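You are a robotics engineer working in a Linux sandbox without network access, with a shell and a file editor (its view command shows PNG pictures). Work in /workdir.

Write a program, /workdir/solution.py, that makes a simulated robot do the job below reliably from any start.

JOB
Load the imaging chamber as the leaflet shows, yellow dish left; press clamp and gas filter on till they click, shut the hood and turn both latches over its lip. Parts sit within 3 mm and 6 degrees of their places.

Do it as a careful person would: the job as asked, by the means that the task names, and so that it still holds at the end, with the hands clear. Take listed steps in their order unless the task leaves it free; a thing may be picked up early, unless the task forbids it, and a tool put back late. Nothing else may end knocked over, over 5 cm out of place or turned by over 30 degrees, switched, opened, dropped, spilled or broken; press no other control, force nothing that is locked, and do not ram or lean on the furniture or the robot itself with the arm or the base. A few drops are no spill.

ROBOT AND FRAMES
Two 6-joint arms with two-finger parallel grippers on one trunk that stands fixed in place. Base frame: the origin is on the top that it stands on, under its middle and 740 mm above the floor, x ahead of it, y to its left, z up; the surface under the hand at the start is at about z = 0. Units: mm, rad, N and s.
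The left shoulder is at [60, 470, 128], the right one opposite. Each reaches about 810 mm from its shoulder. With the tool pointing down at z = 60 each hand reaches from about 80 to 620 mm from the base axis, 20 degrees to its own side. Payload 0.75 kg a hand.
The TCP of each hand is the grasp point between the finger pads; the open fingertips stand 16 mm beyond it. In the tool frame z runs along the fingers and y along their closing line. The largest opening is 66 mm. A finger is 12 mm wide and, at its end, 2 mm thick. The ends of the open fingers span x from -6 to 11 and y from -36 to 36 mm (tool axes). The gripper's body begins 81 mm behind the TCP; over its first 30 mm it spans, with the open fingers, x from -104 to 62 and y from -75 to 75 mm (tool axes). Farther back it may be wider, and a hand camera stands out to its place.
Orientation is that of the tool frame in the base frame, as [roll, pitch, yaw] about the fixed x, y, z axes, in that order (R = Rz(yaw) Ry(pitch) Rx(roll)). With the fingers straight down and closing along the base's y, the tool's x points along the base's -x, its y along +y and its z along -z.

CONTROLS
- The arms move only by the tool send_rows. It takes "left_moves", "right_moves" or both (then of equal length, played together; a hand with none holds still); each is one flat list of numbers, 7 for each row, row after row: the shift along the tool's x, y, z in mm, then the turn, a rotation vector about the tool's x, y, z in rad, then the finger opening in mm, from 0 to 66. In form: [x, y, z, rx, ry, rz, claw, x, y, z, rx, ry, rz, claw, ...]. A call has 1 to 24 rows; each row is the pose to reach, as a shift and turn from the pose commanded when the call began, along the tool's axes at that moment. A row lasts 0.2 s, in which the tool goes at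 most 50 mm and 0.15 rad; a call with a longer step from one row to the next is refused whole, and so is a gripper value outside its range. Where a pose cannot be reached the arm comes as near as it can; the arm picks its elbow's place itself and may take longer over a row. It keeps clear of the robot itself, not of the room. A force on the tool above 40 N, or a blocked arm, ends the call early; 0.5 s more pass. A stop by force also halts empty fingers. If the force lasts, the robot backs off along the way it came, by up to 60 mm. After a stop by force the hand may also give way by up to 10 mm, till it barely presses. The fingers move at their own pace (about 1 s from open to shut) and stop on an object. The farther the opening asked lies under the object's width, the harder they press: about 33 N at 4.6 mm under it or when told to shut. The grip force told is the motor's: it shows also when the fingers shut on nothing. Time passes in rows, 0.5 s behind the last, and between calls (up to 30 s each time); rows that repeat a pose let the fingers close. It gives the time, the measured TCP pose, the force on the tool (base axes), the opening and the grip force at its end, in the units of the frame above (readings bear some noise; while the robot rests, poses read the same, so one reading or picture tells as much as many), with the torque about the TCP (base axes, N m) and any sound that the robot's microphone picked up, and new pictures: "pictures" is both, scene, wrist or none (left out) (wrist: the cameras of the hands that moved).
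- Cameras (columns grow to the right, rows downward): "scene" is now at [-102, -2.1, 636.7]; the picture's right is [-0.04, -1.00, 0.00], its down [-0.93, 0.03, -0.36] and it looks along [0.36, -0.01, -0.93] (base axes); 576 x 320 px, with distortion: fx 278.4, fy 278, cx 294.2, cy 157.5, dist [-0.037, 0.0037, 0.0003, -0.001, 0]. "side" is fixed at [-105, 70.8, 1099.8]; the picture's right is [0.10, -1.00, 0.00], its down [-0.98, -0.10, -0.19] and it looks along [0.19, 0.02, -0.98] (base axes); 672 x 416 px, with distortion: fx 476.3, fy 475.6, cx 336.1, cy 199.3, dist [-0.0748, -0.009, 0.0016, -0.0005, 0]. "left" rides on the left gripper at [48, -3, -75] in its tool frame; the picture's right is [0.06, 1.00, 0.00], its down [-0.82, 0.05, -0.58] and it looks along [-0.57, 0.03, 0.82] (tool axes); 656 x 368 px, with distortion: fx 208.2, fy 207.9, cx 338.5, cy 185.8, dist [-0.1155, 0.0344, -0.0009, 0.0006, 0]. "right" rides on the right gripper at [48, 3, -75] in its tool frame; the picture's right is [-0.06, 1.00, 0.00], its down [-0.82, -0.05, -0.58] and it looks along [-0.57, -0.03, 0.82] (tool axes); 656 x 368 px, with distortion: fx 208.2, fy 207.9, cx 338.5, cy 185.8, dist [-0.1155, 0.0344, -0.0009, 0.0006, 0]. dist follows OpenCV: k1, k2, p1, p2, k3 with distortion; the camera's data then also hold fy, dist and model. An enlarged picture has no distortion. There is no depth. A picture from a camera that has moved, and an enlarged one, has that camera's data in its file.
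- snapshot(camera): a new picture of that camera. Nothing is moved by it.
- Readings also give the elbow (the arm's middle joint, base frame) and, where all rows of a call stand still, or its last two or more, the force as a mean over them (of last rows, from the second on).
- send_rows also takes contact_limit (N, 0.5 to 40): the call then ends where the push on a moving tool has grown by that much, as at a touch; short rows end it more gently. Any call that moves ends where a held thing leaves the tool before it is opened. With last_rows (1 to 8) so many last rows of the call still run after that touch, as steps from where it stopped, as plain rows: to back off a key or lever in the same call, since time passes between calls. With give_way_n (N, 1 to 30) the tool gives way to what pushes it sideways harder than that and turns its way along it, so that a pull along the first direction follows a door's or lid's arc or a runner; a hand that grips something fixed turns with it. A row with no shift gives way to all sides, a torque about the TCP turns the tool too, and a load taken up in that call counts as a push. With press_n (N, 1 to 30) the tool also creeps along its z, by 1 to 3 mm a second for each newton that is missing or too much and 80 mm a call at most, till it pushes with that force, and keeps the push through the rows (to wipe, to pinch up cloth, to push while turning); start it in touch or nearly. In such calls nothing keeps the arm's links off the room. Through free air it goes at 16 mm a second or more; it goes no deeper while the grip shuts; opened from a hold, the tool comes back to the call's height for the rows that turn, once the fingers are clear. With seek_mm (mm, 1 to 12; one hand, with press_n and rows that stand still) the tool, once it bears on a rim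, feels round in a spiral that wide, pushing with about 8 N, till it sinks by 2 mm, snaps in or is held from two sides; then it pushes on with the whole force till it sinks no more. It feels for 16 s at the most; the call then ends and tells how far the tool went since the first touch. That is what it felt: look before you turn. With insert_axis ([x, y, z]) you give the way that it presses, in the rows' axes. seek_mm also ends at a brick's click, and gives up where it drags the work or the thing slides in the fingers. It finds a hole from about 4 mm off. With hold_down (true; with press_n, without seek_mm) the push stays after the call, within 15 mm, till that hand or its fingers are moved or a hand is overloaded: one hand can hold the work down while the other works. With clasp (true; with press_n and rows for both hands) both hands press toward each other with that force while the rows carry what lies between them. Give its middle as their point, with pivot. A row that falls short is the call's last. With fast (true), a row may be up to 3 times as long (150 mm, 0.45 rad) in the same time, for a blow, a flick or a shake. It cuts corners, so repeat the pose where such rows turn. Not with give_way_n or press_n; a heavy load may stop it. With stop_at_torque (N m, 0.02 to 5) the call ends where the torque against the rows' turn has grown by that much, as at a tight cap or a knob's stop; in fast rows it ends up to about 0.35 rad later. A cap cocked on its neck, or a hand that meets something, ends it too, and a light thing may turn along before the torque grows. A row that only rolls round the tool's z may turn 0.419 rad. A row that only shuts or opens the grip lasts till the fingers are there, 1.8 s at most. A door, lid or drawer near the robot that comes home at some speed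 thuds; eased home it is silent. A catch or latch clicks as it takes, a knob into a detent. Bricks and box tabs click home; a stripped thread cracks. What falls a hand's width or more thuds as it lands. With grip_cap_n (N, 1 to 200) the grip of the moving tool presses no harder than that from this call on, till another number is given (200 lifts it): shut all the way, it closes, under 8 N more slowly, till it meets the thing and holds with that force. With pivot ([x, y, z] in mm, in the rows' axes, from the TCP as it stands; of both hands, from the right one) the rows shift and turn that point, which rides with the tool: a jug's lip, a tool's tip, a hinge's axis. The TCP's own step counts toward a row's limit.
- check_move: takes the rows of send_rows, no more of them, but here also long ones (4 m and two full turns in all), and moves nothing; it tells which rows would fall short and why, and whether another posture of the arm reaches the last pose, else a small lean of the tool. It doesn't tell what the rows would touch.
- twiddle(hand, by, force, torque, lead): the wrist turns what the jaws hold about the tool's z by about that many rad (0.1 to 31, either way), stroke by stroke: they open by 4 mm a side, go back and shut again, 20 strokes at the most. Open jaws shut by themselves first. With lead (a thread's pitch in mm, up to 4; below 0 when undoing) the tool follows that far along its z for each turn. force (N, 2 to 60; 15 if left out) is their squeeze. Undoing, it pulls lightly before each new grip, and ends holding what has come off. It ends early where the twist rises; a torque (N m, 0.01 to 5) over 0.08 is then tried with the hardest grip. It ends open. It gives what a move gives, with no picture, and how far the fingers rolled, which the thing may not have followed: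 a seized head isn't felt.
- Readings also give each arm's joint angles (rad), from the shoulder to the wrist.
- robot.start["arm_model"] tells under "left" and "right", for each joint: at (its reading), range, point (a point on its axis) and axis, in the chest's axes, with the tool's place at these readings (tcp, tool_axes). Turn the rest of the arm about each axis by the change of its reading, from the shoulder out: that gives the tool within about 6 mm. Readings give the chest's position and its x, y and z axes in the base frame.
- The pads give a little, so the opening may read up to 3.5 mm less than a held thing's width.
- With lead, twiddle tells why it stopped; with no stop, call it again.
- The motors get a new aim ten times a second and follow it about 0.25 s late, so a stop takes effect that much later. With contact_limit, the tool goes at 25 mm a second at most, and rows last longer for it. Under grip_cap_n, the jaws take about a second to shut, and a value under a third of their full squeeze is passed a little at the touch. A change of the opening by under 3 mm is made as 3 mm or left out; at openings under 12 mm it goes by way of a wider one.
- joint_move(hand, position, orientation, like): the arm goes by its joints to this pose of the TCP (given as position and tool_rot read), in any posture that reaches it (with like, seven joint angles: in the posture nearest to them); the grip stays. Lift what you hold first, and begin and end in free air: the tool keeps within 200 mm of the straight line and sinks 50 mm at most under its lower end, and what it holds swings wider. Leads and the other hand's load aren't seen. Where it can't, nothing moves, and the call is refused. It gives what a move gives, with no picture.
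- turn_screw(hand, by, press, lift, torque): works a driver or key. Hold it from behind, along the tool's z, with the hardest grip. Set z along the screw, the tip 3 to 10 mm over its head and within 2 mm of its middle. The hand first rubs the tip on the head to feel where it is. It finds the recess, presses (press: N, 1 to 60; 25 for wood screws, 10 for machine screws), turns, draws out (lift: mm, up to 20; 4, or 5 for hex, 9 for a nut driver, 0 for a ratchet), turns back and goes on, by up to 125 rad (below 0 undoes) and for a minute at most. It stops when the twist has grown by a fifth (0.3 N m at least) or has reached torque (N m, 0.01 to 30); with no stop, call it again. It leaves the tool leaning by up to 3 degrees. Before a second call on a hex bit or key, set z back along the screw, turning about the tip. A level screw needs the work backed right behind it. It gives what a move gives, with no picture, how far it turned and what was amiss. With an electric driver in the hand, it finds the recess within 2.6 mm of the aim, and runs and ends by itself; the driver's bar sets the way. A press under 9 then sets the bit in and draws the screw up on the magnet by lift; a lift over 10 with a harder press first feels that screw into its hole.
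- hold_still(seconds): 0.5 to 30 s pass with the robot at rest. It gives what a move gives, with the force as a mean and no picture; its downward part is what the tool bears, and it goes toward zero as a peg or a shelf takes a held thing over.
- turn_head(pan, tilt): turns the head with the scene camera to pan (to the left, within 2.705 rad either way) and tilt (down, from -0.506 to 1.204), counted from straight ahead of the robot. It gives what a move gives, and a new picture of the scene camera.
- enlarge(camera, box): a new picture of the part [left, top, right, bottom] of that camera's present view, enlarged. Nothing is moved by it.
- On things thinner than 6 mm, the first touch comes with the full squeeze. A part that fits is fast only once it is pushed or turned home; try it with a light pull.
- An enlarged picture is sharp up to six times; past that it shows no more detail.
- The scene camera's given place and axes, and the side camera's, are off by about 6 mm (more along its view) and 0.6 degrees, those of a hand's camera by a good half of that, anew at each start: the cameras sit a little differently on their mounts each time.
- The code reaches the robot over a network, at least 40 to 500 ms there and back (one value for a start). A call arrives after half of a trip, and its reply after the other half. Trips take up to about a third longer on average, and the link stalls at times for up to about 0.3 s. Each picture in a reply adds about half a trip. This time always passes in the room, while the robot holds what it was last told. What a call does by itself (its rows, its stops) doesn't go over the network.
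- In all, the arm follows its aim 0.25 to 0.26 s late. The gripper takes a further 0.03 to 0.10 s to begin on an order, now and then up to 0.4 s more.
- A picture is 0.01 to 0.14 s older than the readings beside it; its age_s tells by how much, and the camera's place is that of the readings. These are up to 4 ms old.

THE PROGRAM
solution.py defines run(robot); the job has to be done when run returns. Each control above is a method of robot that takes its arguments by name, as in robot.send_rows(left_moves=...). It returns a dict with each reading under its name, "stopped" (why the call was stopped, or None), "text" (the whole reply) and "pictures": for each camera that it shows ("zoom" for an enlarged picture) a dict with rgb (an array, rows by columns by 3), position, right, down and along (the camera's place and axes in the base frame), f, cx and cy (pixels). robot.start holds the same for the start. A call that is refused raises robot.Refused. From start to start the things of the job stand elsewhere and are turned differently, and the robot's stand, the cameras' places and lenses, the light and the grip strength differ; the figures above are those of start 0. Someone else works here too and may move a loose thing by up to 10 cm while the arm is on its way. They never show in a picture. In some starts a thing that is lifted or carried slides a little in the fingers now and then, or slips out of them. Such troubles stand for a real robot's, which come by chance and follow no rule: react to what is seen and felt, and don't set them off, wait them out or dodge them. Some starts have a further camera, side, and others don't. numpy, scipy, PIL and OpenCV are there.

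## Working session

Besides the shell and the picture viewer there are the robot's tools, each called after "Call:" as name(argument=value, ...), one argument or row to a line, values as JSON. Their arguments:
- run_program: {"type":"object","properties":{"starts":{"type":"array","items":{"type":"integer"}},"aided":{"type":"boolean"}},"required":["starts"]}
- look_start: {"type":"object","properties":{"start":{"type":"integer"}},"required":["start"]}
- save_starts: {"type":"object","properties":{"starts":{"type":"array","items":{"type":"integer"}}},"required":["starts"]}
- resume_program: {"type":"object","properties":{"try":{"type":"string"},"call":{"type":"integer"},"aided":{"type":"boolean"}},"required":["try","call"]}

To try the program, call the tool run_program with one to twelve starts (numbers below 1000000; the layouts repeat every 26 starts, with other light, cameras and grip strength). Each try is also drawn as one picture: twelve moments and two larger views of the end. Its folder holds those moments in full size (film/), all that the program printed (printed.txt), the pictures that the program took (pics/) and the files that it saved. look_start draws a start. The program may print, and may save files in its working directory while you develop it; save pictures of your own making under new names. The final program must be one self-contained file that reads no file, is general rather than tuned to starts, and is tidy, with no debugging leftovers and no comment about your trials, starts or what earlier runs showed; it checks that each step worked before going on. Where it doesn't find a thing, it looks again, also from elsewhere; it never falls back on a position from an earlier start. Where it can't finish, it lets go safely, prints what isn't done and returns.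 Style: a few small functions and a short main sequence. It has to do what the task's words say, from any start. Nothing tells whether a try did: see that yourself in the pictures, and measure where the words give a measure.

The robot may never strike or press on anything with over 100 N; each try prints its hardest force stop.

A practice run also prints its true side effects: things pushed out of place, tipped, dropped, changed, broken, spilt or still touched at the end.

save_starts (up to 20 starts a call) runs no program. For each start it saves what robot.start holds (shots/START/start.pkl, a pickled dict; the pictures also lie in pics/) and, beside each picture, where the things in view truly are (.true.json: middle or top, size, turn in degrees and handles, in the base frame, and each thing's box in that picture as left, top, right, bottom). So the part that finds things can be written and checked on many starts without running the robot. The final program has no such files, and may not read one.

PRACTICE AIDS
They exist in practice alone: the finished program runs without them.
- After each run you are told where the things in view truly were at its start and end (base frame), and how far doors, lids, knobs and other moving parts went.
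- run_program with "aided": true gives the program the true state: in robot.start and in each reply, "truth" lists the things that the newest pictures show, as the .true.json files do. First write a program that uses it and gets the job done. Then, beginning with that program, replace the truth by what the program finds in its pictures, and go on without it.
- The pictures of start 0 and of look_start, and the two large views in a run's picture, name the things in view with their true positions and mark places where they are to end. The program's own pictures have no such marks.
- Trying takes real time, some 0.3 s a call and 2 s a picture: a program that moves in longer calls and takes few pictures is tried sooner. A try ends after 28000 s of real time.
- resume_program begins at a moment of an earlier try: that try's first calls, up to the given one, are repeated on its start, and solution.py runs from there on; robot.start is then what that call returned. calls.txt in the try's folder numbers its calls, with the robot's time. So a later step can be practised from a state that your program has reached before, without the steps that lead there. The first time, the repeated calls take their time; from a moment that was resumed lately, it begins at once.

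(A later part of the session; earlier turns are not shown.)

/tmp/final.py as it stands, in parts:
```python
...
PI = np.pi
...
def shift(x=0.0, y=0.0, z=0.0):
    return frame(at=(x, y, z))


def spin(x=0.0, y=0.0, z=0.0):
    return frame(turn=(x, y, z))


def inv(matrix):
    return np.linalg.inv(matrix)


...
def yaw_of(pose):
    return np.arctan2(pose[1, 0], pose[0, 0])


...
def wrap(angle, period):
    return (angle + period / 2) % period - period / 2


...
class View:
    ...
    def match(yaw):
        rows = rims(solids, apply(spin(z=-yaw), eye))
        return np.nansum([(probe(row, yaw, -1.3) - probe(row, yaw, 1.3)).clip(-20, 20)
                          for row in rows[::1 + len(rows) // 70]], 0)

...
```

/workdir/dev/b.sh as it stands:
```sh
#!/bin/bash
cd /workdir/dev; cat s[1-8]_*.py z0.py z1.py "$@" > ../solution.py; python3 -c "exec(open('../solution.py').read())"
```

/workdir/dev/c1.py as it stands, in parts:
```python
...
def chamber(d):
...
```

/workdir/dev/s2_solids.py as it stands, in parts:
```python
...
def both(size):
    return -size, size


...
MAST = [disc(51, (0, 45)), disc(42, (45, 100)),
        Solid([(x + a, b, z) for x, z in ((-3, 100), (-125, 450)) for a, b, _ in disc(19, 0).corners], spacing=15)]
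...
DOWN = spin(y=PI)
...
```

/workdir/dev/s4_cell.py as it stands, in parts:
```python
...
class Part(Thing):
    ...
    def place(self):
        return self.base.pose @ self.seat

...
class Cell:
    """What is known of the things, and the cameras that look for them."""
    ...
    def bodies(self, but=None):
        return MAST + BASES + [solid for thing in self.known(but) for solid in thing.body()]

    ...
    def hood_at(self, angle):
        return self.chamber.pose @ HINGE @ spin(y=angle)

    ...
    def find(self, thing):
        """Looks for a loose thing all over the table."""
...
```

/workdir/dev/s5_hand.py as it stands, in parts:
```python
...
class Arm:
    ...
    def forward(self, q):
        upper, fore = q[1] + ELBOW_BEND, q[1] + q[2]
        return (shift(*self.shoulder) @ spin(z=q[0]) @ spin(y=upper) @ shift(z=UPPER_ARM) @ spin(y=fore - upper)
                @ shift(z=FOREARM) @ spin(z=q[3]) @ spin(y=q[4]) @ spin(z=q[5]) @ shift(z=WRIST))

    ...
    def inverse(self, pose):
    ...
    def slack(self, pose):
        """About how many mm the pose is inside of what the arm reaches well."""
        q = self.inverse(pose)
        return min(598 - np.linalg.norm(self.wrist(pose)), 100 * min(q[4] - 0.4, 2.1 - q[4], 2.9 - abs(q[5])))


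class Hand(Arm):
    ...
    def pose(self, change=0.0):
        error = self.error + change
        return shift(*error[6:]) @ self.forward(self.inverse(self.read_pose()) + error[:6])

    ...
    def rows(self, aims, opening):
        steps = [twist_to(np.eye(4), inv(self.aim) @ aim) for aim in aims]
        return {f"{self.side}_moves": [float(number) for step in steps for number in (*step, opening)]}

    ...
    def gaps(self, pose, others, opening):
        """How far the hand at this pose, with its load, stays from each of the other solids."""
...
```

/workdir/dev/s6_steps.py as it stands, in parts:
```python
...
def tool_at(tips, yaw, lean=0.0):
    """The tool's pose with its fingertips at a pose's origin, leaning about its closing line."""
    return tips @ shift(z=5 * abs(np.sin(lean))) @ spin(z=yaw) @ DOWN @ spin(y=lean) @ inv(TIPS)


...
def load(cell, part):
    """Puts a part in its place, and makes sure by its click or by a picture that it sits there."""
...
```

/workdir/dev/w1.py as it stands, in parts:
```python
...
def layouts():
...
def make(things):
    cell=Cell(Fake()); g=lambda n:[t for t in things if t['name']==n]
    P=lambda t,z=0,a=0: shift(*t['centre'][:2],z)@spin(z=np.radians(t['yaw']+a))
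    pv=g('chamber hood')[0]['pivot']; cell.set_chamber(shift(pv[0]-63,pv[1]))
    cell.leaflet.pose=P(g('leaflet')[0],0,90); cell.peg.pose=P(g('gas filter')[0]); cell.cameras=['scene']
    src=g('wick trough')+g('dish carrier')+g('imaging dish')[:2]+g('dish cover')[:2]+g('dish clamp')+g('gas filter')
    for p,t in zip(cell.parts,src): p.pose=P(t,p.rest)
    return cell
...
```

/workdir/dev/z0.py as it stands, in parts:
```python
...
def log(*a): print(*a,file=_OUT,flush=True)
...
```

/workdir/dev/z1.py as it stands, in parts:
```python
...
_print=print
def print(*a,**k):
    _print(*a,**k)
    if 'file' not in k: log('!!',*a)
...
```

Call:
run_program(
  starts=[61,60,79,62,83,84,85,86],
  aided=true,
)

```text
start 61: the program ran to its end; ended at 816 s after 449 calls; force stops 0; side effects: none; picture: runs/038_start61/film.png
truly, at the start (base frame, mm): wick trough middle [237.0, 330.0, 10.0], turned -79.0 degrees; dish carrier middle [150.0, 306.0, 17.0], turned -97.0 degrees; imaging dish middle [-3.0, -167.0, 7.0], turned -80.0 degrees; dish cover middle [157.0, -150.0, 5.0], turned -90.0 degrees; imaging dish middle [92.0, -132.0, 7.0], turned -114.0 degrees; dish cover middle [22.0, -90.0, 5.0], turned -73.0 degrees; dish clamp middle [7.0, 206.0, 8.0], turned -76.0 degrees; gas filter middle [280.0, -200.0, 24.0], turned -107.0 degrees; leaflet middle [402.0, 367.0, 133.0], turned -92.0 degrees; filter peg middle [280.0, -200.0, 7.0], turned -107.0 degrees; chamber hood middle [266.0, 70.0, 85.0], turned to 105.0 degrees (shut 0.0, open 105.0)
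truly, at the end (base frame, mm): wick trough middle [197.0, 69.0, 26.0], turned -90.0 degrees; dish carrier middle [147.0, 69.0, 33.0], turned -90.0 degrees; imaging dish middle [146.0, 103.0, 26.0], turned -78.0 degrees; dish cover middle [147.0, 36.0, 31.0], turned -116.0 degrees; imaging dish middle [147.0, 36.0, 26.0], turned -160.0 degrees; dish cover middle [146.0, 102.0, 31.0], turned -73.0 degrees; dish clamp middle [147.0, 69.0, 45.0], turned -90.0 degrees; gas filter middle [165.0, -40.0, 42.0], turned -108.0 degrees; leaflet middle [402.0, 367.0, 133.0], turned -92.0 degrees; filter peg middle [280.0, -200.0, 7.0], turned -107.0 degrees; left hood latch middle [88.0, 125.0, 38.0], turned to 90.0 degrees (shut 90.0, open 0.0)
truly, parts that move: chamber hood turns from 0 (shut) to 105 (open) degrees: 105 at the start, -0 to 105 on the way, -0 at the end; left hood latch turns from 90 (shut) to 0 (open) degrees: 0 at the start, 0 to 90 on the way, 90 at the end; right hood latch turns from 90 (shut) to 0 (open) degrees: 0 at the start, 0 to 0 on the way, 0 at the end
the cover of the red dish is not where it was
no hand reaches the right latch
no hand reaches the right latch
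no hand reaches the right latch
no hand reaches the right latch
no hand reaches the right latch
no hand reaches the right latch
no hand reaches the right latch
no hand reaches the right latch
Not done: turn the right latch

start 60: the program ran to its end; ended at 755 s after 474 calls; force stops 0; side effects: none; picture: runs/038_start60/film.png
truly, at the start (base frame, mm): wick trough middle [274.0, 217.0, 10.0], turned -91.0 degrees; dish carrier middle [205.0, 242.0, 17.0], turned -87.0 degrees; imaging dish middle [27.0, -271.0, 7.0], turned -120.0 degrees; dish cover middle [214.0, -161.0, 5.0], turned -75.0 degrees; imaging dish middle [72.0, -164.0, 7.0], turned -68.0 degrees; dish cover middle [310.0, -177.0, 5.0], turned -70.0 degrees; dish clamp middle [56.0, 256.0, 8.0], turned -75.0 degrees; gas filter middle [381.0, -177.0, 24.0], turned -59.0 degrees; chamber hood middle [316.0, 20.0, 85.0], turned to 105.0 degrees (shut 0.0, open 105.0); filter peg middle [381.0, -177.0, 7.0], turned -59.0 degrees; left hood latch middle [137.0, 76.0, 38.0], turned to 0.0 degrees (shut 90.0, open 0.0); right hood latch middle [137.0, -36.0, 38.0], turned to 0.0 degrees (shut 90.0, open 0.0); leaflet middle [452.0, 387.0, 133.0], turned -101.0 degrees
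truly, at the end (base frame, mm): wick trough middle [248.0, 19.0, 26.0], turned -90.0 degrees; dish carrier middle [197.0, 19.0, 33.0], turned -90.0 degrees; imaging dish middle [197.0, 54.0, 26.0], turned -120.0 degrees; dish cover middle [197.0, 53.0, 31.0], turned -75.0 degrees; imaging dish middle [197.0, -15.0, 26.0], turned -68.0 degrees; dish cover middle [197.0, -16.0, 31.0], turned -20.0 degrees; dish clamp middle [197.0, 19.0, 45.0], turned -90.0 degrees; gas filter middle [215.0, -90.0, 42.0], turned -60.0 degrees; leaflet middle [452.0, 387.0, 133.0], turned -101.0 degrees; filter peg middle [381.0, -177.0, 7.0], turned -59.0 degrees
truly, parts that move: chamber hood turns from 0 (shut) to 105 (open) degrees: 105 at the start, -0 to 105 on the way, -0 at the end; left hood latch turns from 90 (shut) to 0 (open) degrees: 0 at the start, 0 to 90 on the way, 90 at the end; right hood latch turns from 90 (shut) to 0 (open) degrees: 0 at the start, 0 to 90 on the way, 90 at the end
The chamber is loaded, shut and latched.

start 79: the program ran to its end; ended at 901 s after 444 calls; force stops 0; side effects: none; picture: runs/038_start79/film.png
truly, at the start (base frame, mm): wick trough middle [253.0, 232.0, 10.0], turned -86.0 degrees; dish carrier middle [171.0, 263.0, 17.0], turned -93.0 degrees; imaging dish middle [99.0, -271.0, 7.0], turned -90.0 degrees; dish cover middle [76.0, -176.0, 5.0], turned -74.0 degrees; imaging dish middle [12.0, -108.0, 7.0], turned -80.0 degrees; dish cover middle [173.0, -203.0, 5.0], turned -128.0 degrees; dish clamp middle [90.0, 270.0, 8.0], turned -87.0 degrees; gas filter middle [309.0, -230.0, 24.0], turned -101.0 degrees; leaflet middle [393.0, 366.0, 133.0], turned -87.0 degrees; chamber hood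 middle [266.0, 20.0, 85.0], turned to 105.0 degrees (shut 0.0, open 105.0); right hood latch middle [87.0, -36.0, 38.0], turned to 0.0 degrees (shut 90.0, open 0.0); filter peg middle [309.0, -230.0, 7.0], turned -101.0 degrees; left hood latch middle [87.0, 76.0, 38.0], turned to 0.0 degrees (shut 90.0, open 0.0)
truly, at the end (base frame, mm): wick trough middle [197.0, 20.0, 26.0], turned -90.0 degrees; dish carrier middle [145.0, 20.0, 33.0], turned -90.0 degrees; imaging dish middle [145.0, 53.0, 26.0], turned -91.0 degrees; dish cover middle [145.0, 53.0, 31.0], turned -74.0 degrees; imaging dish middle [146.0, -15.0, 26.0], turned -72.0 degrees; dish cover middle [146.0, -15.0, 31.0], turned -129.0 degrees; dish clamp middle [145.0, 20.0, 45.0], turned -90.0 degrees; gas filter middle [165.0, -90.0, 42.0], turned -101.0 degrees; leaflet middle [393.0, 366.0, 133.0], turned -87.0 degrees; filter peg middle [309.0, -230.0, 7.0], turned -101.0 degrees
truly, parts that move: chamber hood turns from 0 (shut) to 105 (open) degrees: 105 at the start, -0 to 105 on the way, -0 at the end; right hood latch turns from 90 (shut) to 0 (open) degrees: 0 at the start, 0 to 90 on the way, 90 at the end; left hood latch turns from 90 (shut) to 0 (open) degrees: 0 at the start, 0 to 90 on the way, 90 at the end
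The chamber is loaded, shut and latched.

start 62: the program ran to its end; ended at 806 s after 508 calls; force stops 0; side effects: none; picture: runs/038_start62/film.png
truly, at the start (base frame, mm): wick trough middle [304.0, 240.0, 10.0], turned -83.0 degrees; dish carrier middle [212.0, 256.0, 17.0], turned -82.0 degrees; imaging dish middle [62.0, -135.0, 7.0], turned -58.0 degrees; dish cover middle [177.0, -154.0, 5.0], turned -103.0 degrees; imaging dish middle [91.0, -213.0, 7.0], turned -108.0 degrees; dish cover middle [114.0, -298.0, 5.0], turned -62.0 degrees; dish clamp middle [89.0, 213.0, 8.0], turned -105.0 degrees; gas filter middle [302.0, -259.0, 24.0], turned -90.0 degrees; chamber hood middle [316.0, 20.0, 85.0], turned to 105.0 degrees (shut 0.0, open 105.0); right hood latch middle [137.0, -36.0, 38.0], turned to 0.0 degrees (shut 90.0, open 0.0); filter peg middle [302.0, -259.0, 7.0], turned -90.0 degrees; left hood latch middle [137.0, 76.0, 38.0], turned to 0.0 degrees (shut 90.0, open 0.0); leaflet middle [443.0, 404.0, 133.0], turned -89.0 degrees
truly, at the end (base frame, mm): wick trough middle [247.0, 19.0, 26.0], turned -90.0 degrees; dish carrier middle [196.0, 19.0, 33.0], turned -90.0 degrees; imaging dish middle [196.0, 54.0, 26.0], turned -44.0 degrees; dish cover middle [197.0, 54.0, 31.0], turned -104.0 degrees; imaging dish middle [196.0, -15.0, 26.0], turned -107.0 degrees; dish cover middle [196.0, -16.0, 31.0], turned -64.0 degrees; dish clamp middle [196.0, 19.0, 45.0], turned -90.0 degrees; gas filter middle [215.0, -90.0, 42.0], turned -91.0 degrees; leaflet middle [443.0, 404.0, 133.0], turned -89.0 degrees; filter peg middle [302.0, -259.0, 7.0], turned -90.0 degrees
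truly, parts that move: chamber hood turns from 0 (shut) to 105 (open) degrees: 105 at the start, -0 to 105 on the way, -0 at the end; right hood latch turns from 90 (shut) to 0 (open) degrees: 0 at the start, 0 to 90 on the way, 90 at the end; left hood latch turns from 90 (shut) to 0 (open) degrees: 0 at the start, 0 to 90 on the way, 90 at the end
the cover of the red dish is not where it was
The chamber is loaded, shut and latched.

start 83: the program ran to its end; ended at 744 s after 452 calls; force stops 0; side effects: none; picture: runs/038_start83/film.png
truly, at the start (base frame, mm): wick trough middle [320.0, 253.0, 10.0], turned -70.0 degrees; dish carrier middle [203.0, 255.0, 17.0], turned -103.0 degrees; imaging dish middle [5.0, -228.0, 7.0], turned -60.0 degrees; dish cover middle [176.0, -170.0, 5.0], turned -121.0 degrees; imaging dish middle [24.0, -157.0, 7.0], turned -109.0 degrees; dish cover middle [276.0, -218.0, 5.0], turned -80.0 degrees; dish clamp middle [8.0, 130.0, 8.0], turned -97.0 degrees; gas filter middle [404.0, -208.0, 24.0], turned -106.0 degrees; chamber hood middle [316.0, 20.0, 85.0], turned to 105.0 degrees (shut 0.0, open 105.0); filter peg middle [404.0, -208.0, 7.0], turned -106.0 degrees; right hood latch middle [137.0, -36.0, 38.0], turned to 0.0 degrees (shut 90.0, open 0.0); left hood latch middle [137.0, 76.0, 38.0], turned to 0.0 degrees (shut 90.0, open 0.0); leaflet middle [487.0, 376.0, 133.0], turned -92.0 degrees
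truly, at the end (base frame, mm): wick trough middle [248.0, 20.0, 26.0], turned -90.0 degrees; dish carrier middle [197.0, 19.0, 33.0], turned -90.0 degrees; imaging dish middle [196.0, 53.0, 26.0], turned -61.0 degrees; dish cover middle [196.0, 52.0, 31.0], turned -136.0 degrees; imaging dish middle [197.0, -14.0, 26.0], turned -139.0 degrees; dish cover middle [197.0, -13.0, 31.0], turned -111.0 degrees; dish clamp middle [197.0, 19.0, 45.0], turned -90.0 degrees; gas filter middle [215.0, -90.0, 42.0], turned -107.0 degrees; leaflet middle [487.0, 376.0, 133.0], turned -92.0 degrees; filter peg middle [404.0, -208.0, 7.0], turned -106.0 degrees
truly, parts that move: chamber hood turns from 0 (shut) to 105 (open) degrees: 105 at the start, -0 to 105 on the way, -0 at the end; right hood latch turns from 90 (shut) to 0 (open) degrees: 0 at the start, 0 to 90 on the way, 90 at the end; left hood latch turns from 90 (shut) to 0 (open) degrees: 0 at the start, 0 to 90 on the way, 90 at the end
The chamber is loaded, shut and latched.

start 84: the program ran to its end; ended at 911 s after 463 calls; force stops 0; side effects: none; picture: runs/038_start84/film.png
truly, at the start (base frame, mm): wick trough middle [261.0, 282.0, 10.0], turned -90.0 degrees; dish carrier middle [144.0, 277.0, 17.0], turned -82.0 degrees; imaging dish middle [53.0, -254.0, 7.0], turned -99.0 degrees; dish cover middle [218.0, -136.0, 5.0], turned -72.0 degrees; imaging dish middle [92.0, -104.0, 7.0], turned -107.0 degrees; dish cover middle [225.0, -219.0, 5.0], turned -91.0 degrees; dish clamp middle [25.0, 293.0, 8.0], turned -59.0 degrees; gas filter middle [307.0, -167.0, 24.0], turned -61.0 degrees; leaflet middle [401.0, 338.0, 133.0], turned -92.0 degrees; chamber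 hood middle [266.0, 70.0, 85.0], turned to 105.0 degrees (shut 0.0, open 105.0); filter peg middle [307.0, -167.0, 7.0], turned -61.0 degrees; left hood latch middle [87.0, 126.0, 38.0], turned to 0.0 degrees (shut 90.0, open 0.0)
truly, at the end (base frame, mm): wick trough middle [198.0, 71.0, 26.0], turned -90.0 degrees; dish carrier middle [147.0, 69.0, 33.0], turned -90.0 degrees; imaging dish middle [146.0, 104.0, 26.0], turned -102.0 degrees; dish cover middle [146.0, 104.0, 31.0], turned -88.0 degrees; imaging dish middle [147.0, 35.0, 26.0], turned -106.0 degrees; dish cover middle [146.0, 34.0, 31.0], turned -92.0 degrees; dish clamp middle [147.0, 69.0, 45.0], turned -90.0 degrees; gas filter middle [165.0, -40.0, 42.0], turned -62.0 degrees; leaflet middle [401.0, 338.0, 133.0], turned -92.0 degrees; filter peg middle [307.0, -167.0, 7.0], turned -61.0 degrees; left hood latch middle [88.0, 125.0, 38.0], turned to 90.0 degrees (shut 90.0, open 0.0)
truly, parts that move: chamber hood turns from 0 (shut) to 105 (open) degrees: 105 at the start, -0 to 105 on the way, -0 at the end; left hood latch turns from 90 (shut) to 0 (open) degrees: 0 at the start, 0 to 90 on the way, 90 at the end; right hood latch turns from 90 (shut) to 0 (open) degrees: 0 at the start, 0 to 90 on the way, 90 at the end
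The chamber is loaded, shut and latched.

start 85: the program ran to its end; ended at 724 s after 475 calls; force stops 0; side effects: none; picture: runs/038_start85/film.png
truly, at the start (base frame, mm): wick trough middle [313.0, 283.0, 10.0], turned -87.0 degrees; dish carrier middle [202.0, 242.0, 17.0], turned -71.0 degrees; imaging dish middle [98.0, -301.0, 7.0], turned -85.0 degrees; dish cover middle [279.0, -223.0, 5.0], turned -99.0 degrees; imaging dish middle [68.0, -100.0, 7.0], turned -91.0 degrees; dish cover middle [234.0, -299.0, 5.0], turned -92.0 degrees; dish clamp middle [43.0, 227.0, 8.0], turned -83.0 degrees; gas filter middle [369.0, -166.0, 24.0], turned -96.0 degrees; chamber hood middle [316.0, 20.0, 85.0], turned to 105.0 degrees (shut 0.0, open 105.0); filter peg middle [369.0, -166.0, 7.0], turned -96.0 degrees; right hood latch middle [137.0, -36.0, 38.0], turned to 0.0 degrees (shut 90.0, open 0.0); leaflet middle [453.0, 349.0, 133.0], turned -93.0 degrees; left hood latch middle [137.0, 76.0, 38.0], turned to 0.0 degrees (shut 90.0, open 0.0)
truly, at the end (base frame, mm): wick trough middle [247.0, 19.0, 26.0], turned -90.0 degrees; dish carrier middle [196.0, 20.0, 33.0], turned -90.0 degrees; imaging dish middle [195.0, 54.0, 26.0], turned -85.0 degrees; dish cover middle [195.0, -15.0, 31.0], turned -129.0 degrees; imaging dish middle [195.0, -15.0, 26.0], turned -122.0 degrees; dish cover middle [195.0, 53.0, 31.0], turned -92.0 degrees; dish clamp middle [196.0, 20.0, 45.0], turned -90.0 degrees; gas filter middle [215.0, -90.0, 42.0], turned -81.0 degrees; leaflet middle [453.0, 349.0, 133.0], turned -93.0 degrees; filter peg middle [369.0, -166.0, 7.0], turned -96.0 degrees
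truly, parts that move: chamber hood turns from 0 (shut) to 105 (open) degrees: 105 at the start, -0 to 105 on the way, -0 at the end; right hood latch turns from 90 (shut) to 0 (open) degrees: 0 at the start, 0 to 90 on the way, 90 at the end; left hood latch turns from 90 (shut) to 0 (open) degrees: 0 at the start, 0 to 90 on the way, 90 at the end
The chamber is loaded, shut and latched.

start 86: the program ran to its end; ended at 867 s after 478 calls; force stops 0; side effects: none; picture: runs/038_start86/film.png
truly, at the start (base frame, mm): wick trough middle [274.0, 217.0, 10.0], turned -91.0 degrees; dish carrier middle [205.0, 242.0, 17.0], turned -87.0 degrees; imaging dish middle [27.0, -271.0, 7.0], turned -120.0 degrees; dish cover middle [214.0, -161.0, 5.0], turned -75.0 degrees; imaging dish middle [72.0, -164.0, 7.0], turned -68.0 degrees; dish cover middle [310.0, -177.0, 5.0], turned -70.0 degrees; dish clamp middle [56.0, 256.0, 8.0], turned -75.0 degrees; gas filter middle [381.0, -177.0, 24.0], turned -59.0 degrees; chamber hood middle [316.0, 20.0, 85.0], turned to 105.0 degrees (shut 0.0, open 105.0); leaflet middle [452.0, 387.0, 133.0], turned -101.0 degrees; right hood latch middle [137.0, -36.0, 38.0], turned to 0.0 degrees (shut 90.0, open 0.0); filter peg middle [381.0, -177.0, 7.0], turned -59.0 degrees; left hood latch middle [137.0, 76.0, 38.0], turned to 0.0 degrees (shut 90.0, open 0.0)
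truly, at the end (base frame, mm): wick trough middle [247.0, 20.0, 26.0], turned -90.0 degrees; dish carrier middle [196.0, 19.0, 33.0], turned -90.0 degrees; imaging dish middle [196.0, 53.0, 26.0], turned -119.0 degrees; dish cover middle [196.0, 52.0, 31.0], turned -75.0 degrees; imaging dish middle [196.0, -14.0, 26.0], turned -53.0 degrees; dish cover middle [196.0, -14.0, 31.0], turned -70.0 degrees; dish clamp middle [196.0, 19.0, 45.0], turned -90.0 degrees; gas filter middle [215.0, -90.0, 42.0], turned -59.0 degrees; leaflet middle [452.0, 387.0, 133.0], turned -101.0 degrees; filter peg middle [381.0, -177.0, 7.0], turned -59.0 degrees
truly, parts that move: chamber hood turns from 0 (shut) to 105 (open) degrees: 105 at the start, -0 to 105 on the way, -0 at the end; right hood latch turns from 90 (shut) to 0 (open) degrees: 0 at the start, 0 to 90 on the way, 90 at the end; left hood latch turns from 90 (shut) to 0 (open) degrees: 0 at the start, 0 to 90 on the way, 90 at the end
the red dish has been moved
The chamber is loaded, shut and latched.
```

```bash
cd /workdir; awk '/>> turn_latch left/{c++} c>=1' runs/038_start61/log.txt | head -90 | cut -c1-200; for d in runs/03[2-8]_*; do echo $d $(awk '/>> turn_latch right/{c++} c>=1' $d/log.txt | grep "reaches" | head -30 | awk '{printf "%s%s%s ", substr($2,1,1), $(NF-1), substr($NF,1,1)}'); done
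```

```text
>> turn_latch left latch
left t=776 rows 1 at [242.  468.6 254.5] F [2.2 0.  2.7] open 39.8 
left t=782 rows 24 at [ 72.6 118.6 101.2] F [ 0.2  8.9 -0.2] open 39.8 
left t=782 rows 1 at [ 72.6 118.3 101.3] F [-0.3  9.8  0.2] open 39.8 
    fit 211 marks q=0.76 n=328 d=[-1.6 -1.5  0.4] [-0.1  0.2 -0.3]
  look err [-1.5  0.5  0.3  2.8 -1.  -2.9] [-12.9  -4.7  -0.7]
    fit 212 LATCH q=0.95 n=64 d=[ 0.   0.1 -0. ] [-0.   0.   1.2]
left t=785 rows 1 at [ 74.1 118.6 100.8] F [-0.7  9.1 -0.3] open 16.0 
left t=786 rows 1 at [ 74.1 118.5 100.9] F [ 1.2  8.7 -0.7] open 16.0 
    fit 213 marks q=0.81 n=305 d=[ 0.5 -0.  -0.1] [-0.1 -0.   0. ]
  look err [-1.5  0.6  0.2  2.7 -0.9 -2.8] [-13.   -4.7  -0.6]
left t=789 rows 9 at [ 72.2 118.4  78.6] F [0.7 0.2 4.6] open 16.0 
  settled miss [ 0.5 -0.2 -0.7] [ 0.2  0.1 -0.1] sag [  0.3 -12.5  -9.7   1.7   1.5   0.8]
left t=790 rows 1 at [ 72.2 118.6  78.4] F [-0.1 -1.1  4.5] open 16.0 
    fit 214 marks q=0.82 n=304 d=[-0.8  0.   0.2] [-0.1  0.  -0.1]
  look err [-1.4  0.6  0.1  2.7 -0.8 -2.8] [-12.9  -4.7  -0.8]
left t=792 rows 6 at [ 72.5 118.6  67.9] F [ 0.4 -2.   5.6] open 16.0 
  settled miss [ 0.1 -0.4 -0. ] [ 0.1 -0.1 -0. ] sag [  0.  -11.3 -11.3   2.5   3.    0.5]
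left t=794 rows 6 at [ 72.2 118.1  57. ] F [ 0.1 -1.2  4.6] open 16.0 
left t=796 rows 1 at [ 72.4 118.4  56. ] F [0.9 4.9 4.2] open 7.6 
left t=801 rows 21 at [ 68.7 121.8  55.7] F [-0.4 -6.1 -3.4] open 6.7 
>> let_go
left t=802 rows 1 at [ 68.8 121.7  55.7] F [-0.5 -1.5 -3.6] open 14.8 
left t=804 rows 6 at [ 68.3 120.8  80.5] F [ 1.4 -1.  -7.8] open 14.8 
left t=805 rows 1 at [ 68.3 120.6  80.9] F [ 0.7 -1.3 -7.4] open 14.8 
    fit 215 marks q=0.75 n=158 d=[-0.7  1.  -0.1] [-0.1 -0.1 -0.1]
  look err [-1.2  0.8 -0.2  2.6 -0.7 -2.5] [-12.9  -5.   -0.6]
    fit 216 LATCH q=0.46 n=64 d=[0.1 0.1 0. ] [-0.   0.   0.1]
    fit 217 LATCH q=0.46 n=64 d=[0.2 0.1 0.3] [-0.   0.   0.2]
>> let_go
left t=807 rows 1 at [ 68.7 119.2  82. ] F [ 1.6 -4.6 -6.2] open 23.8 
left t=809 rows 6 at [ 67.4 119.7 107.4] F [ 1.2 -1.1 -8.3] open 23.8 
left t=815 rows 24 at [249.4 471.  262. ] F [-5.1 -1.4 -6. ] open 23.8 
>> turn_latch right latch
!! no hand reaches the right latch
>> turn_latch right latch
!! no hand reaches the right latch
>> turn_latch right latch
!! no hand reaches the right latch
>> turn_latch right latch
!! no hand reaches the right latch
>> turn_latch right latch
!! no hand reaches the right latch
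>> turn_latch right latch
!! no hand reaches the right latch
>> turn_latch right latch
!! no hand reaches the right latch
>> turn_latch right latch
!! no hand reaches the right latch
!! Not done: turn the right latch
runs/032_start11 r12F
runs/032_start31
runs/032_start32 l12F l12F l6F l6F l0T
runs/032_start37 r12F
runs/033_start11 r12F
runs/033_start63 r12F
runs/034_start33
runs/034_start34
runs/035_start33 r12F
runs/035_start34 r12F
runs/035_start35
runs/036_start35
runs/036_start36 r12F
runs/036_start38 r12F
runs/036_start52 l12F l6T
runs/036_start53
runs/036_start54 l12F l12F l6T
runs/036_start55 r12F
runs/036_start56 l12F l6T
runs/037_start57
runs/037_start58 l12F l6F l12F l6F l0T
runs/037_start59
runs/037_start60 r12F
runs/037_start61
runs/037_start62
runs/037_start64 r12F
runs/037_start79
runs/037_start80 l12F l6T
runs/037_start82 l12F l6T
runs/038_start60
runs/038_start61 nrightl nrightl nrightl nrightl nrightl nrightl nrightl nrightl
runs/038_start62
runs/038_start79
runs/038_start83
runs/038_start84 l12F l6F l12F l6F l0T
runs/038_start85
runs/038_start86 r12F
```

```bash
cd /workdir/dev; cat > w5.py <<'E'
from w1 import *
L=layouts()
for d in sorted(glob.glob('/workdir/runs/03[2-8]_*')):
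    n=int(d.split('start')[1])%26
    try: F=pickle.load(open(d+'/fits.pkl','rb'))
    except Exception: continue
    c=[f['guess'] for f in F if f['name']=='marks'][-1]
    t=make(L[n]).chamber.pose
    side=None; E={'left':[],'right':[]}
    for l in open(d+'/log.txt'):
        if l[:6] in('left t','right '): side=l.split()[0]
        m=re.match(r'\s+look err \[.*\] \[(.*)\]',l)
        if m: E[side].append(np.array(m[1].split(),float))
    origin=(c@inv(t))[:2,3]
    print(d[-11:],'origin at',origin,'yaw %.1f'%np.degrees(yaw_of(c)),'first',(E['left'][0]+E['right'][0])/2,'l10',E['left'][10],'last',E['left'][-1],E['right'][-1],(E['left'][-1]+E['right'][-1])/2)
E
python3 w5.py
```

```text
032_start11 origin at [-1.17  6.21] yaw -0.5 first [-0.3  -1.05 -0.55] l10 [7.9 7.  1.8] last [10.7  6.9 -1.4] [-0.5  2.5  0.5] [ 5.1   4.7  -0.45]
032_start31 origin at [2.47 7.81] yaw 0.2 first [ 1.05  7.6  -0.55] l10 [2.8 8.1 1.3] last [6.5 8.3 0. ] [ 4.8 10.3  0.2] [5.65 9.3  0.1 ]
032_start32 origin at [2.77 2.16] yaw -0.2 first [ 1.45 -0.85  0.45] l10 [ 4.5  4.1 -3.4] last [ 5.   5.5 -2.4] [ 4.9  2.  -0.3] [ 4.95  3.75 -1.35]
032_start37 origin at [7.22 8.42] yaw 0.5 first [ 3.6   2.25 -0.5 ] l10 [8.6 9.4 0.1] last [10.1  9.5 -1.9] [15.7  6.7  1.5] [12.9  8.1 -0.2]
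033_start11 origin at [-1.21  6.22] yaw -0.5 first [ 0.   -0.55 -0.15] l10 [7.9 7.2 2.5] last [10.7  7.2 -1.3] [-2.5  1.7  1.5] [4.1  4.45 0.1 ]
033_start63 origin at [1.18 0.7 ] yaw -0.0 first [ 0.85 -6.65 -1.4 ] l10 [8.3 0.5 0.5] last [ 9.   0.8 -2.5] [ 5.4 -3.1  1.1] [ 7.2  -1.15 -0.7 ]
034_start33 origin at [ 2.88 -0.41] yaw -0.2 first [ 0.55  0.25 -3.65] l10 [-2.8  2.4 -2.1] last [-1.8  3.4 -2.5] [-5.3 -4.5  1.4] [-3.55 -0.55 -0.55]
034_start34 origin at [-5.07 -2.14] yaw -0.1 first [-4.3   1.05 -4.35] l10 [-12.7   2.4  -5.4] last [-14.7   1.5  -1.7] [ 1.9  0.4 -0.1] [-6.4   0.95 -0.9 ]
035_start33 origin at [ 2.88 -0.42] yaw -0.2 first [ 0.4  -0.35 -3.5 ] l10 [ 0.2  6.7 -4.6] last [-1.2  2.3 -0. ] [-1.9 -3.7 -0.2] [-1.55 -0.7  -0.1 ]
035_start34 origin at [-4.88 -2.24] yaw -0.1 first [-3.4  -0.25 -3.35] l10 [-10.    6.2  -6.4] last [-11.5   3.3  -3.2] [2.  2.1 2.3] [-4.75  2.7  -0.45]
035_start35 origin at [-6.5  -5.91] yaw -0.4 first [-5.   -6.25 -2.3 ] l10 [-3.4 -7.6 -2.2] last [-6.2 -7.9 -1.3] [-8.6 -1.8 -0.1] [-7.4  -4.85 -0.7 ]
036_start35 origin at [-6.46 -5.91] yaw -0.4 first [-4.6 -5.9 -1.8] l10 [-8.  -6.2 -3.8] last [-6.1 -7.7 -1.8] [-7.6 -1.1  0.1] [-6.85 -4.4  -0.85]
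036_start36 origin at [-0.99  0.87] yaw -0.4 first [-1.15 -2.75 -2.1 ] l10 [-1.7 -0.2 -3.2] last [ 0.5 -0.4 -3.9] [ 0.7  4.  -1. ] [ 0.6   1.8  -2.45]
036_start38 origin at [6.46 2.68] yaw -0.0 first [ 3.35  0.15 -0.15] l10 [ 9.   0.6 -0.5] last [12.   0.5 -1.1] [ 9.4 -0.   1.6] [10.7   0.25  0.25]
036_start52 origin at [ 1.07 -0.93] yaw 0.1 first [-0.5   1.55 -2.2 ] l10 [-7.   1.  -0.7] last [-4.7 -0.   0. ] [1.2 0.3 1.7] [-1.75  0.15  0.85]
036_start53 origin at [-3.85 -1.35] yaw -0.5 first [-1.2  -7.25  0.2 ] l10 [-4.3  0.1  0.3] last [-0.1 -2.2 -2.6] [-1.9 -9.5  1.2] [-1.   -5.85 -0.7 ]
036_start54 origin at [ 3.18 -1.91] yaw -0.2 first [ 1.55  4.5  -1.05] l10 [-1.8  4.3 -0.1] last [3.2 1.6 0.6] [4.5 1.1 0.7] [3.85 1.35 0.65]
036_start55 origin at [-0.97  0.62] yaw -0.4 first [-0.1  -2.15  0.  ] l10 [8.7 2.4 1.1] last [10.7  2.5  0.3] [-3.1  0.4  2.3] [3.8  1.45 1.3 ]
036_start56 origin at [ 1.43 -3.77] yaw -0.3 first [-0.4  -3.55 -3.6 ] l10 [-2.3 -1.6 -2.5] last [ 0.  -2.9 -2.2] [-10.2  -6.    0.5] [-5.1  -4.45 -0.85]
037_start57 origin at [1.14 1.8 ] yaw -0.4 first [ 0.85  3.65 -1.1 ] l10 [7.5 2.8 1.8] last [10.6  1.8 -0.3] [-1.3  5.1  0.2] [ 4.65  3.45 -0.05]
037_start58 origin at [ 1.98 -1.34] yaw 0.4 first [ 0.85 -0.3   0.7 ] l10 [-4.8  4.7 -0.6] last [-1.4  3.5  0.8] [ 8.9 -1.9 -0.6] [3.75 0.8  0.1 ]
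037_start59 origin at [-2.39  0.73] yaw 0.2 first [-2.35  2.9  -2.45] l10 [-9.4  4.2 -3.5] last [-7.3  3.9 -3. ] [-3.9 -1.  -0.2] [-5.6   1.45 -1.6 ]
037_start60 origin at [ 5.72 -0.84] yaw -0.4 first [ 1.65  1.3  -1.1 ] l10 [-2.1  5.  -1.7] last [ 0.2  2.9 -1.2] [10.1  1.6 -1.2] [ 5.15  2.25 -1.2 ]
037_start61 origin at [-13.59  -3.59] yaw -0.4 first [-8.25 -4.5  -2.55] l10 [-14.5  -3.4  -4.8] last [-13.   -3.7  -3.9] [-9.9 -4.8 -1.8] [-11.45  -4.25  -2.85]
037_start62 origin at [ 4.01 -0.45] yaw -0.2 first [ 1.25 -4.85 -3.3 ] l10 [ 0.9 -2.1 -3.3] last [ 4.2 -1.6 -3.6] [9.1 1.9 0.2] [ 6.65  0.15 -1.7 ]
037_start64 origin at [-2.9  -0.28] yaw -0.4 first [-1.2  -0.15 -0.55] l10 [ 2.5 -2.4  1.1] last [ 5.7 -2.6  0.5] [-2.2 -1.6 -0.6] [ 1.75 -2.1  -0.05]
037_start79 origin at [-10.24  -7.09] yaw -0.2 first [ -5.55 -10.4   -0.35] l10 [-11.5  -7.3  -3.1] last [-10.1  -8.8  -2.9] [ -5.9 -12.4   1.6] [ -8.   -10.6   -0.65]
037_start80 origin at [-2.5   2.24] yaw -0.2 first [-2.1   6.15 -1.55] l10 [-3.   5.1 -2.1] last [-1.6  4.3 -2.1] [-1.5  7.   0.7] [-1.55  5.65 -0.7 ]
037_start82 origin at [-5.42 -3.82] yaw -0.2 first [-4.35  0.75 -3.25] l10 [-9.4 -2.2 -2.7] last [-7.1 -3.6 -1.1] [-14.3  -4.6  -1. ] [-10.7   -4.1   -1.05]
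038_start60 origin at [ 5.72 -0.84] yaw -0.4 first [ 1.9   1.15 -1.4 ] l10 [-2.   4.6 -1.4] last [-0.4  3.  -0.7] [9.6 2.1 0.5] [ 4.6   2.55 -0.1 ]
038_start61 origin at [-13.59  -3.6 ] yaw -0.4 first [-7.7  -4.25 -2.2 ] l10 [-15.   -3.3  -3.1] last [-12.9  -5.   -0.6] [-14.8   0.2   0.7] [-13.85  -2.4    0.05]
038_start62 origin at [ 4.03 -0.44] yaw -0.2 first [ 1.5  -6.   -2.85] l10 [ 2.3 -2.4 -3.2] last [ 4.1 -1.6 -3.4] [9.1 2.2 1.8] [ 6.6  0.3 -0.8]
038_start79 origin at [-10.24  -7.09] yaw -0.2 first [ -5.85 -10.4   -0.6 ] l10 [-11.5  -7.1  -3.9] last [-10.3  -8.7  -3.5] [ -5.  -13.6  -0.2] [ -7.65 -11.15  -1.85]
038_start83 origin at [-3.5   3.44] yaw -0.3 first [-1.15  4.65 -0.25] l10 [3.4 4.6 1.6] last [4.9 4.7 0.3] [-5.   6.5 -0.9] [-0.05  5.6  -0.3 ]
038_start84 origin at [0.46 7.2 ] yaw -0.3 first [0.4 1.5 0.8] l10 [ 1.6 10.3 -2.4] last [ 3.6 10.9 -1. ] [ 2.7  6.7 -0.2] [ 3.15  8.8  -0.6 ]
038_start85 origin at [-8.43 -1.73] yaw -0.6 first [-5.15 -0.5  -3.65] l10 [-8.4  1.  -2.3] last [-6.8  0.1 -2.7] [-17.   -4.8  -0.9] [-11.9   -2.35  -1.8 ]
038_start86 origin at [-2.93 -9.82] yaw 0.3 first [-2.5  -4.   -2.85] l10 [-13.3  -3.1  -4.2] last [-12.   -4.6  -3.1] [ 8.  -5.1  1.3] [-2.   -4.85 -0.9 ]
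```

```bash
cd /workdir/dev; cat > w6.py <<'E'
from w1 import *
L=layouts()
for n,k in ((0,1),(1,1),(1,0),(0,0),(3,1)):
    cell=make(L[n]); 
    for p in cell.parts: p.pose,p.fixed=p.place(),True
    cell.hood.pose=cell.hood_at(0)
    latch=cell.latches[k]; by=both(PI/2)[k]; start=shift(*latch.pose[:3,3])
    others=[s for s in cell.bodies(latch) if s not in MAST]
    R=[]
    for hand,yaw,lean,tilt,fade in product(cell.hands,both(PI/2),(0,3,6),(-20,-10,0,10,20),(0,1)):
        if tilt==0 and fade: continue
        def grip(s): return start@shift(z=40)@spin(y=-np.radians(lean))@tool_at(shift(),yaw+s*by,np.radians(tilt)*(1-fade*s))
        if max(8*wrap(yaw_of(grip(s)@DOWN)-hand.yaw,2*PI)**2 for s in (0,1))>70: continue
        S=np.linspace(0,1,7)
        gm=[hand.gaps(grip(s),MAST,7).min() for s in S]; go=[hand.gaps(grip(s),others,14 if s in(0,1) else 7).min() for s in S]
        sl=min(hand.slack(shift(z=z)@grip(s)) for s in S for z in (0,50))
        R.append((-min(min(gm)-8,min(go)*2,sl),hand.side[0],round(np.degrees(yaw)),lean,tilt,fade,np.array(gm).round(),np.array(go).round(1),round(sl)))
    print(cell.chamber.pose[:2,3],latch.name)
    R.sort(key=lambda r:r[0])
    for r in R[:5]+[r for r in R if r[4]==0][:4]: print('  ',*r[1:])
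E
python3 w6.py
```

```text
[165.  70.] right latch
   l -90 0 10 1 [ 8.  9.  9. 11. 10. 12. 13.] [ 0.6  1.4 -0.2 -0.5  0.6  2.9  5.2] 54
   r 90 0 -10 0 [ 8.  9.  9. 11. 16.  8.  8.] [ 0.6  1.3 -0.6 -1.3 -1.   0.   2.7] 57
   l -90 0 10 0 [ 8.  9. 12. 11. 16. 19. 26.] [ 0.6  1.3 -0.7 -1.3 -1.  -0.   2.7] 54
   l -90 0 20 1 [ 8.  9. 14. 11. 13. 13. 13.] [ 0.2  0.7 -1.1 -1.3 -0.2  2.3  5.2] 29
   l -90 0 0 0 [ 8.  9.  5.  7.  7. 10. 13.] [1.2 1.8 0.8 0.5 1.5 3.5 5.2] 76
   l -90 0 0 0 [ 8.  9.  5.  7.  7. 10. 13.] [1.2 1.8 0.8 0.5 1.5 3.5 5.2] 76
   l -90 3 0 0 [3. 3. 0. 5. 5. 5. 8.] [2.2 3.  1.7 1.5 2.5 4.6 6.1] 76
   l -90 6 0 0 [-3. -2. -5.  2.  2.  2.  3.] [3.2 4.2 2.7 2.5 3.5 5.6 7.3] 76
   r 90 3 0 0 [  3.   3.  -2.   6.   5.   2. -15.] [2.2 3.  1.8 1.5 2.5 4.6 6.2] 73
[165.  20.] right latch
   l -90 6 10 0 [11. 13. 16. 17. 24. 24. 18.] [3.  3.3 1.1 0.7 0.8 2.4 4.7] 26
   l -90 0 0 0 [10. 11. 14. 15. 17. 17. 13.] [1.2 1.8 0.8 0.5 1.5 3.5 5.2] 59
   l -90 3 10 1 [14. 13. 15. 15. 18. 15. 10.] [1.8 2.5 0.7 0.5 1.6 4.  6.1] 25
   l -90 3 10 0 [14. 14. 18. 20. 27. 28. 22.] [ 1.8  2.3  0.2 -0.2 -0.1  1.2  3.7] 25
   l -90 0 10 1 [14. 15. 18. 17. 22. 19. 13.] [ 0.6  1.4 -0.2 -0.5  0.6  2.9  5.2] 25
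   l -90 0 0 0 [10. 11. 14. 15. 17. 17. 13.] [1.2 1.8 0.8 0.5 1.5 3.5 5.2] 59
   l -90 3 0 0 [ 5.  9. 11. 12. 13. 13. 10.] [2.2 3.  1.7 1.5 2.5 4.6 6.1] 60
   l -90 6 0 0 [-0.  6.  8.  7.  9.  9.  6.] [3.2 4.2 2.7 2.5 3.5 5.6 7.3] 60
   r 90 0 0 0 [  8.  11.  14.  12. -12.  -9.  -4.] [1.2 1.8 0.8 0.6 1.6 3.5 5.2] 72
[165.  20.] left latch
   r 90 6 0 0 [19. 18. 17. 15. 16. 16. 15.] [3.2 4.2 2.7 2.5 3.5 5.6 7.3] 23
   r 90 3 -10 1 [15. 11. 13. 13. 16. 18. 20.] [1.8 4.  2.9 2.7 3.4 5.1 6.1] 24
   r 90 3 0 0 [22. 21. 20. 20. 20. 20. 20.] [2.2 3.  1.7 1.5 2.5 4.6 6.1] 22
   l -90 6 -10 0 [30. 30. 14. 14. 14. 13. 30.] [3.  3.3 1.2 0.7 0.9 2.5 4.8] 43
   r 90 6 -10 1 [13.  9. 10. 10. 12. 14. 15.] [3.  5.1 4.  3.8 4.5 6.1 7.3] 25
   r 90 6 0 0 [19. 18. 17. 15. 16. 16. 15.] [3.2 4.2 2.7 2.5 3.5 5.6 7.3] 23
   r 90 3 0 0 [22. 21. 20. 20. 20. 20. 20.] [2.2 3.  1.7 1.5 2.5 4.6 6.1] 22
   r 90 0 0 0 [24. 24. 24. 24. 24. 24. 24.] [1.2 1.8 0.8 0.5 1.5 3.5 5.2] 22
   l -90 0 0 0 [26. 30. 16.  3.  5.  9. 27.] [1.2 1.8 0.8 0.6 1.6 3.5 5.2] 66
[165.  70.] left latch
   l -90 6 10 1 [25. 18. 15. 17. 24. 37. 31.] [3.  5.1 4.  3.8 4.5 6.2 7.4] 59
   l -90 6 0 0 [49. 24. 27. 25. 26. 39. 31.] [3.2 4.2 2.8 2.5 3.5 5.6 7.4] 59
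   l -90 3 10 1 [27. 20. 18. 21. 24. 41. 34.] [1.8 4.  2.9 2.7 3.5 5.2 6.2] 59
   l -90 3 10 0 [27. 19. 11. 12. 15. 30. 24.] [ 1.8  4.2  3.5  4.   5.5  7.9 10.5] 61
   l -90 3 0 0 [51. 40. 29. 28. 27. 44. 34.] [2.2 3.  1.8 1.5 2.5 4.6 6.2] 59
   l -90 6 0 0 [49. 24. 27. 25. 26. 39. 31.] [3.2 4.2 2.8 2.5 3.5 5.6 7.4] 59
   l -90 3 0 0 [51. 40. 29. 28. 27. 44. 34.] [2.2 3.  1.8 1.5 2.5 4.6 6.2] 59
   l -90 0 0 0 [52. 45. 31. 32. 40. 48. 37.] [1.2 1.8 0.8 0.6 1.6 3.5 5.2] 60
   r 90 6 0 0 [30. 34. 40. 37. 31. 44. 31.] [3.2 4.2 2.7 2.5 3.5 5.6 7.3] -25
[215.  20.] right latch
   l -90 6 -10 1 [19. 21. 21. 16. 18. 24. 23.] [3.  5.1 4.  3.8 4.5 6.1 7.3] 60
   r 90 6 0 0 [26. 26. 25. 32. 17. 18. 16.] [3.2 4.2 2.8 2.5 3.5 5.6 7.4] 71
   l -90 6 0 0 [26. 26. 29. 19. 22. 26. 23.] [3.2 4.2 2.7 2.5 3.5 5.6 7.3] 58
   l -90 6 -20 1 [16. 14. 16. 13. 13. 22. 23.] [2.5 6.  5.3 5.  5.5 6.7 7.3] 34
   r 90 3 10 1 [24. 25. 25. 33. 16. 21. 21.] [1.8 4.  2.9 2.7 3.5 5.2 6.2] 59
   r 90 6 0 0 [26. 26. 25. 32. 17. 18. 16.] [3.2 4.2 2.8 2.5 3.5 5.6 7.4] 71
   l -90 6 0 0 [26. 26. 29. 19. 22. 26. 23.] [3.2 4.2 2.7 2.5 3.5 5.6 7.3] 58
   r 90 3 0 0 [31. 31. 31. 45. 21. 24. 21.] [2.2 3.  1.8 1.5 2.5 4.6 6.2] 72
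   l -90 3 0 0 [31. 31. 31. 22. 26. 30. 26.] [2.2 3.  1.7 1.5 2.5 4.6 6.1] 56
```

```bash
cd /workdir/dev; cat > zq.py <<'E'

def run(robot):
    cell=Cell(robot)
    for at in ((87,15),(87,-35)):
      start=shift(*at); by=PI/2
      for hand,yaw in ((cell.hands[0],-PI/2),(cell.hands[1],PI/2)):
        for z,lean,tilt,fade in ((40,0,0,0),(43,0,0,0),(43,-3,0,0),(40,0,10,1),(40,0,10,0),(40,0,-10,0),(40,0,-10,1),(43,-3,10*hand.sign,0)):
            way=[start@shift(z=z)@spin(y=-np.radians(lean))@tool_at(shift(),yaw+s*by,np.radians(tilt)*(1-fade*s)) for s in (0,.5,1)]
            lo,hi=-16,32
            while hi-lo>1.6:
                m=(lo+hi)/2
                aims=[hand.forward(hand.inverse(shift(-m)@p)) for p in (shift(z=60)@way[0],*way)]
                t=robot.check_move(**hand.rows(aims,16))['text']
                if 'short' in t: hi=m; why=t
                else: lo=m
            _print(at,hand.side,z,lean,tilt,fade,'spare',lo,why[why.find('row'):][:90].replace('\n',' '))
E
./b.sh zq.py
```

```text
(no output)
```

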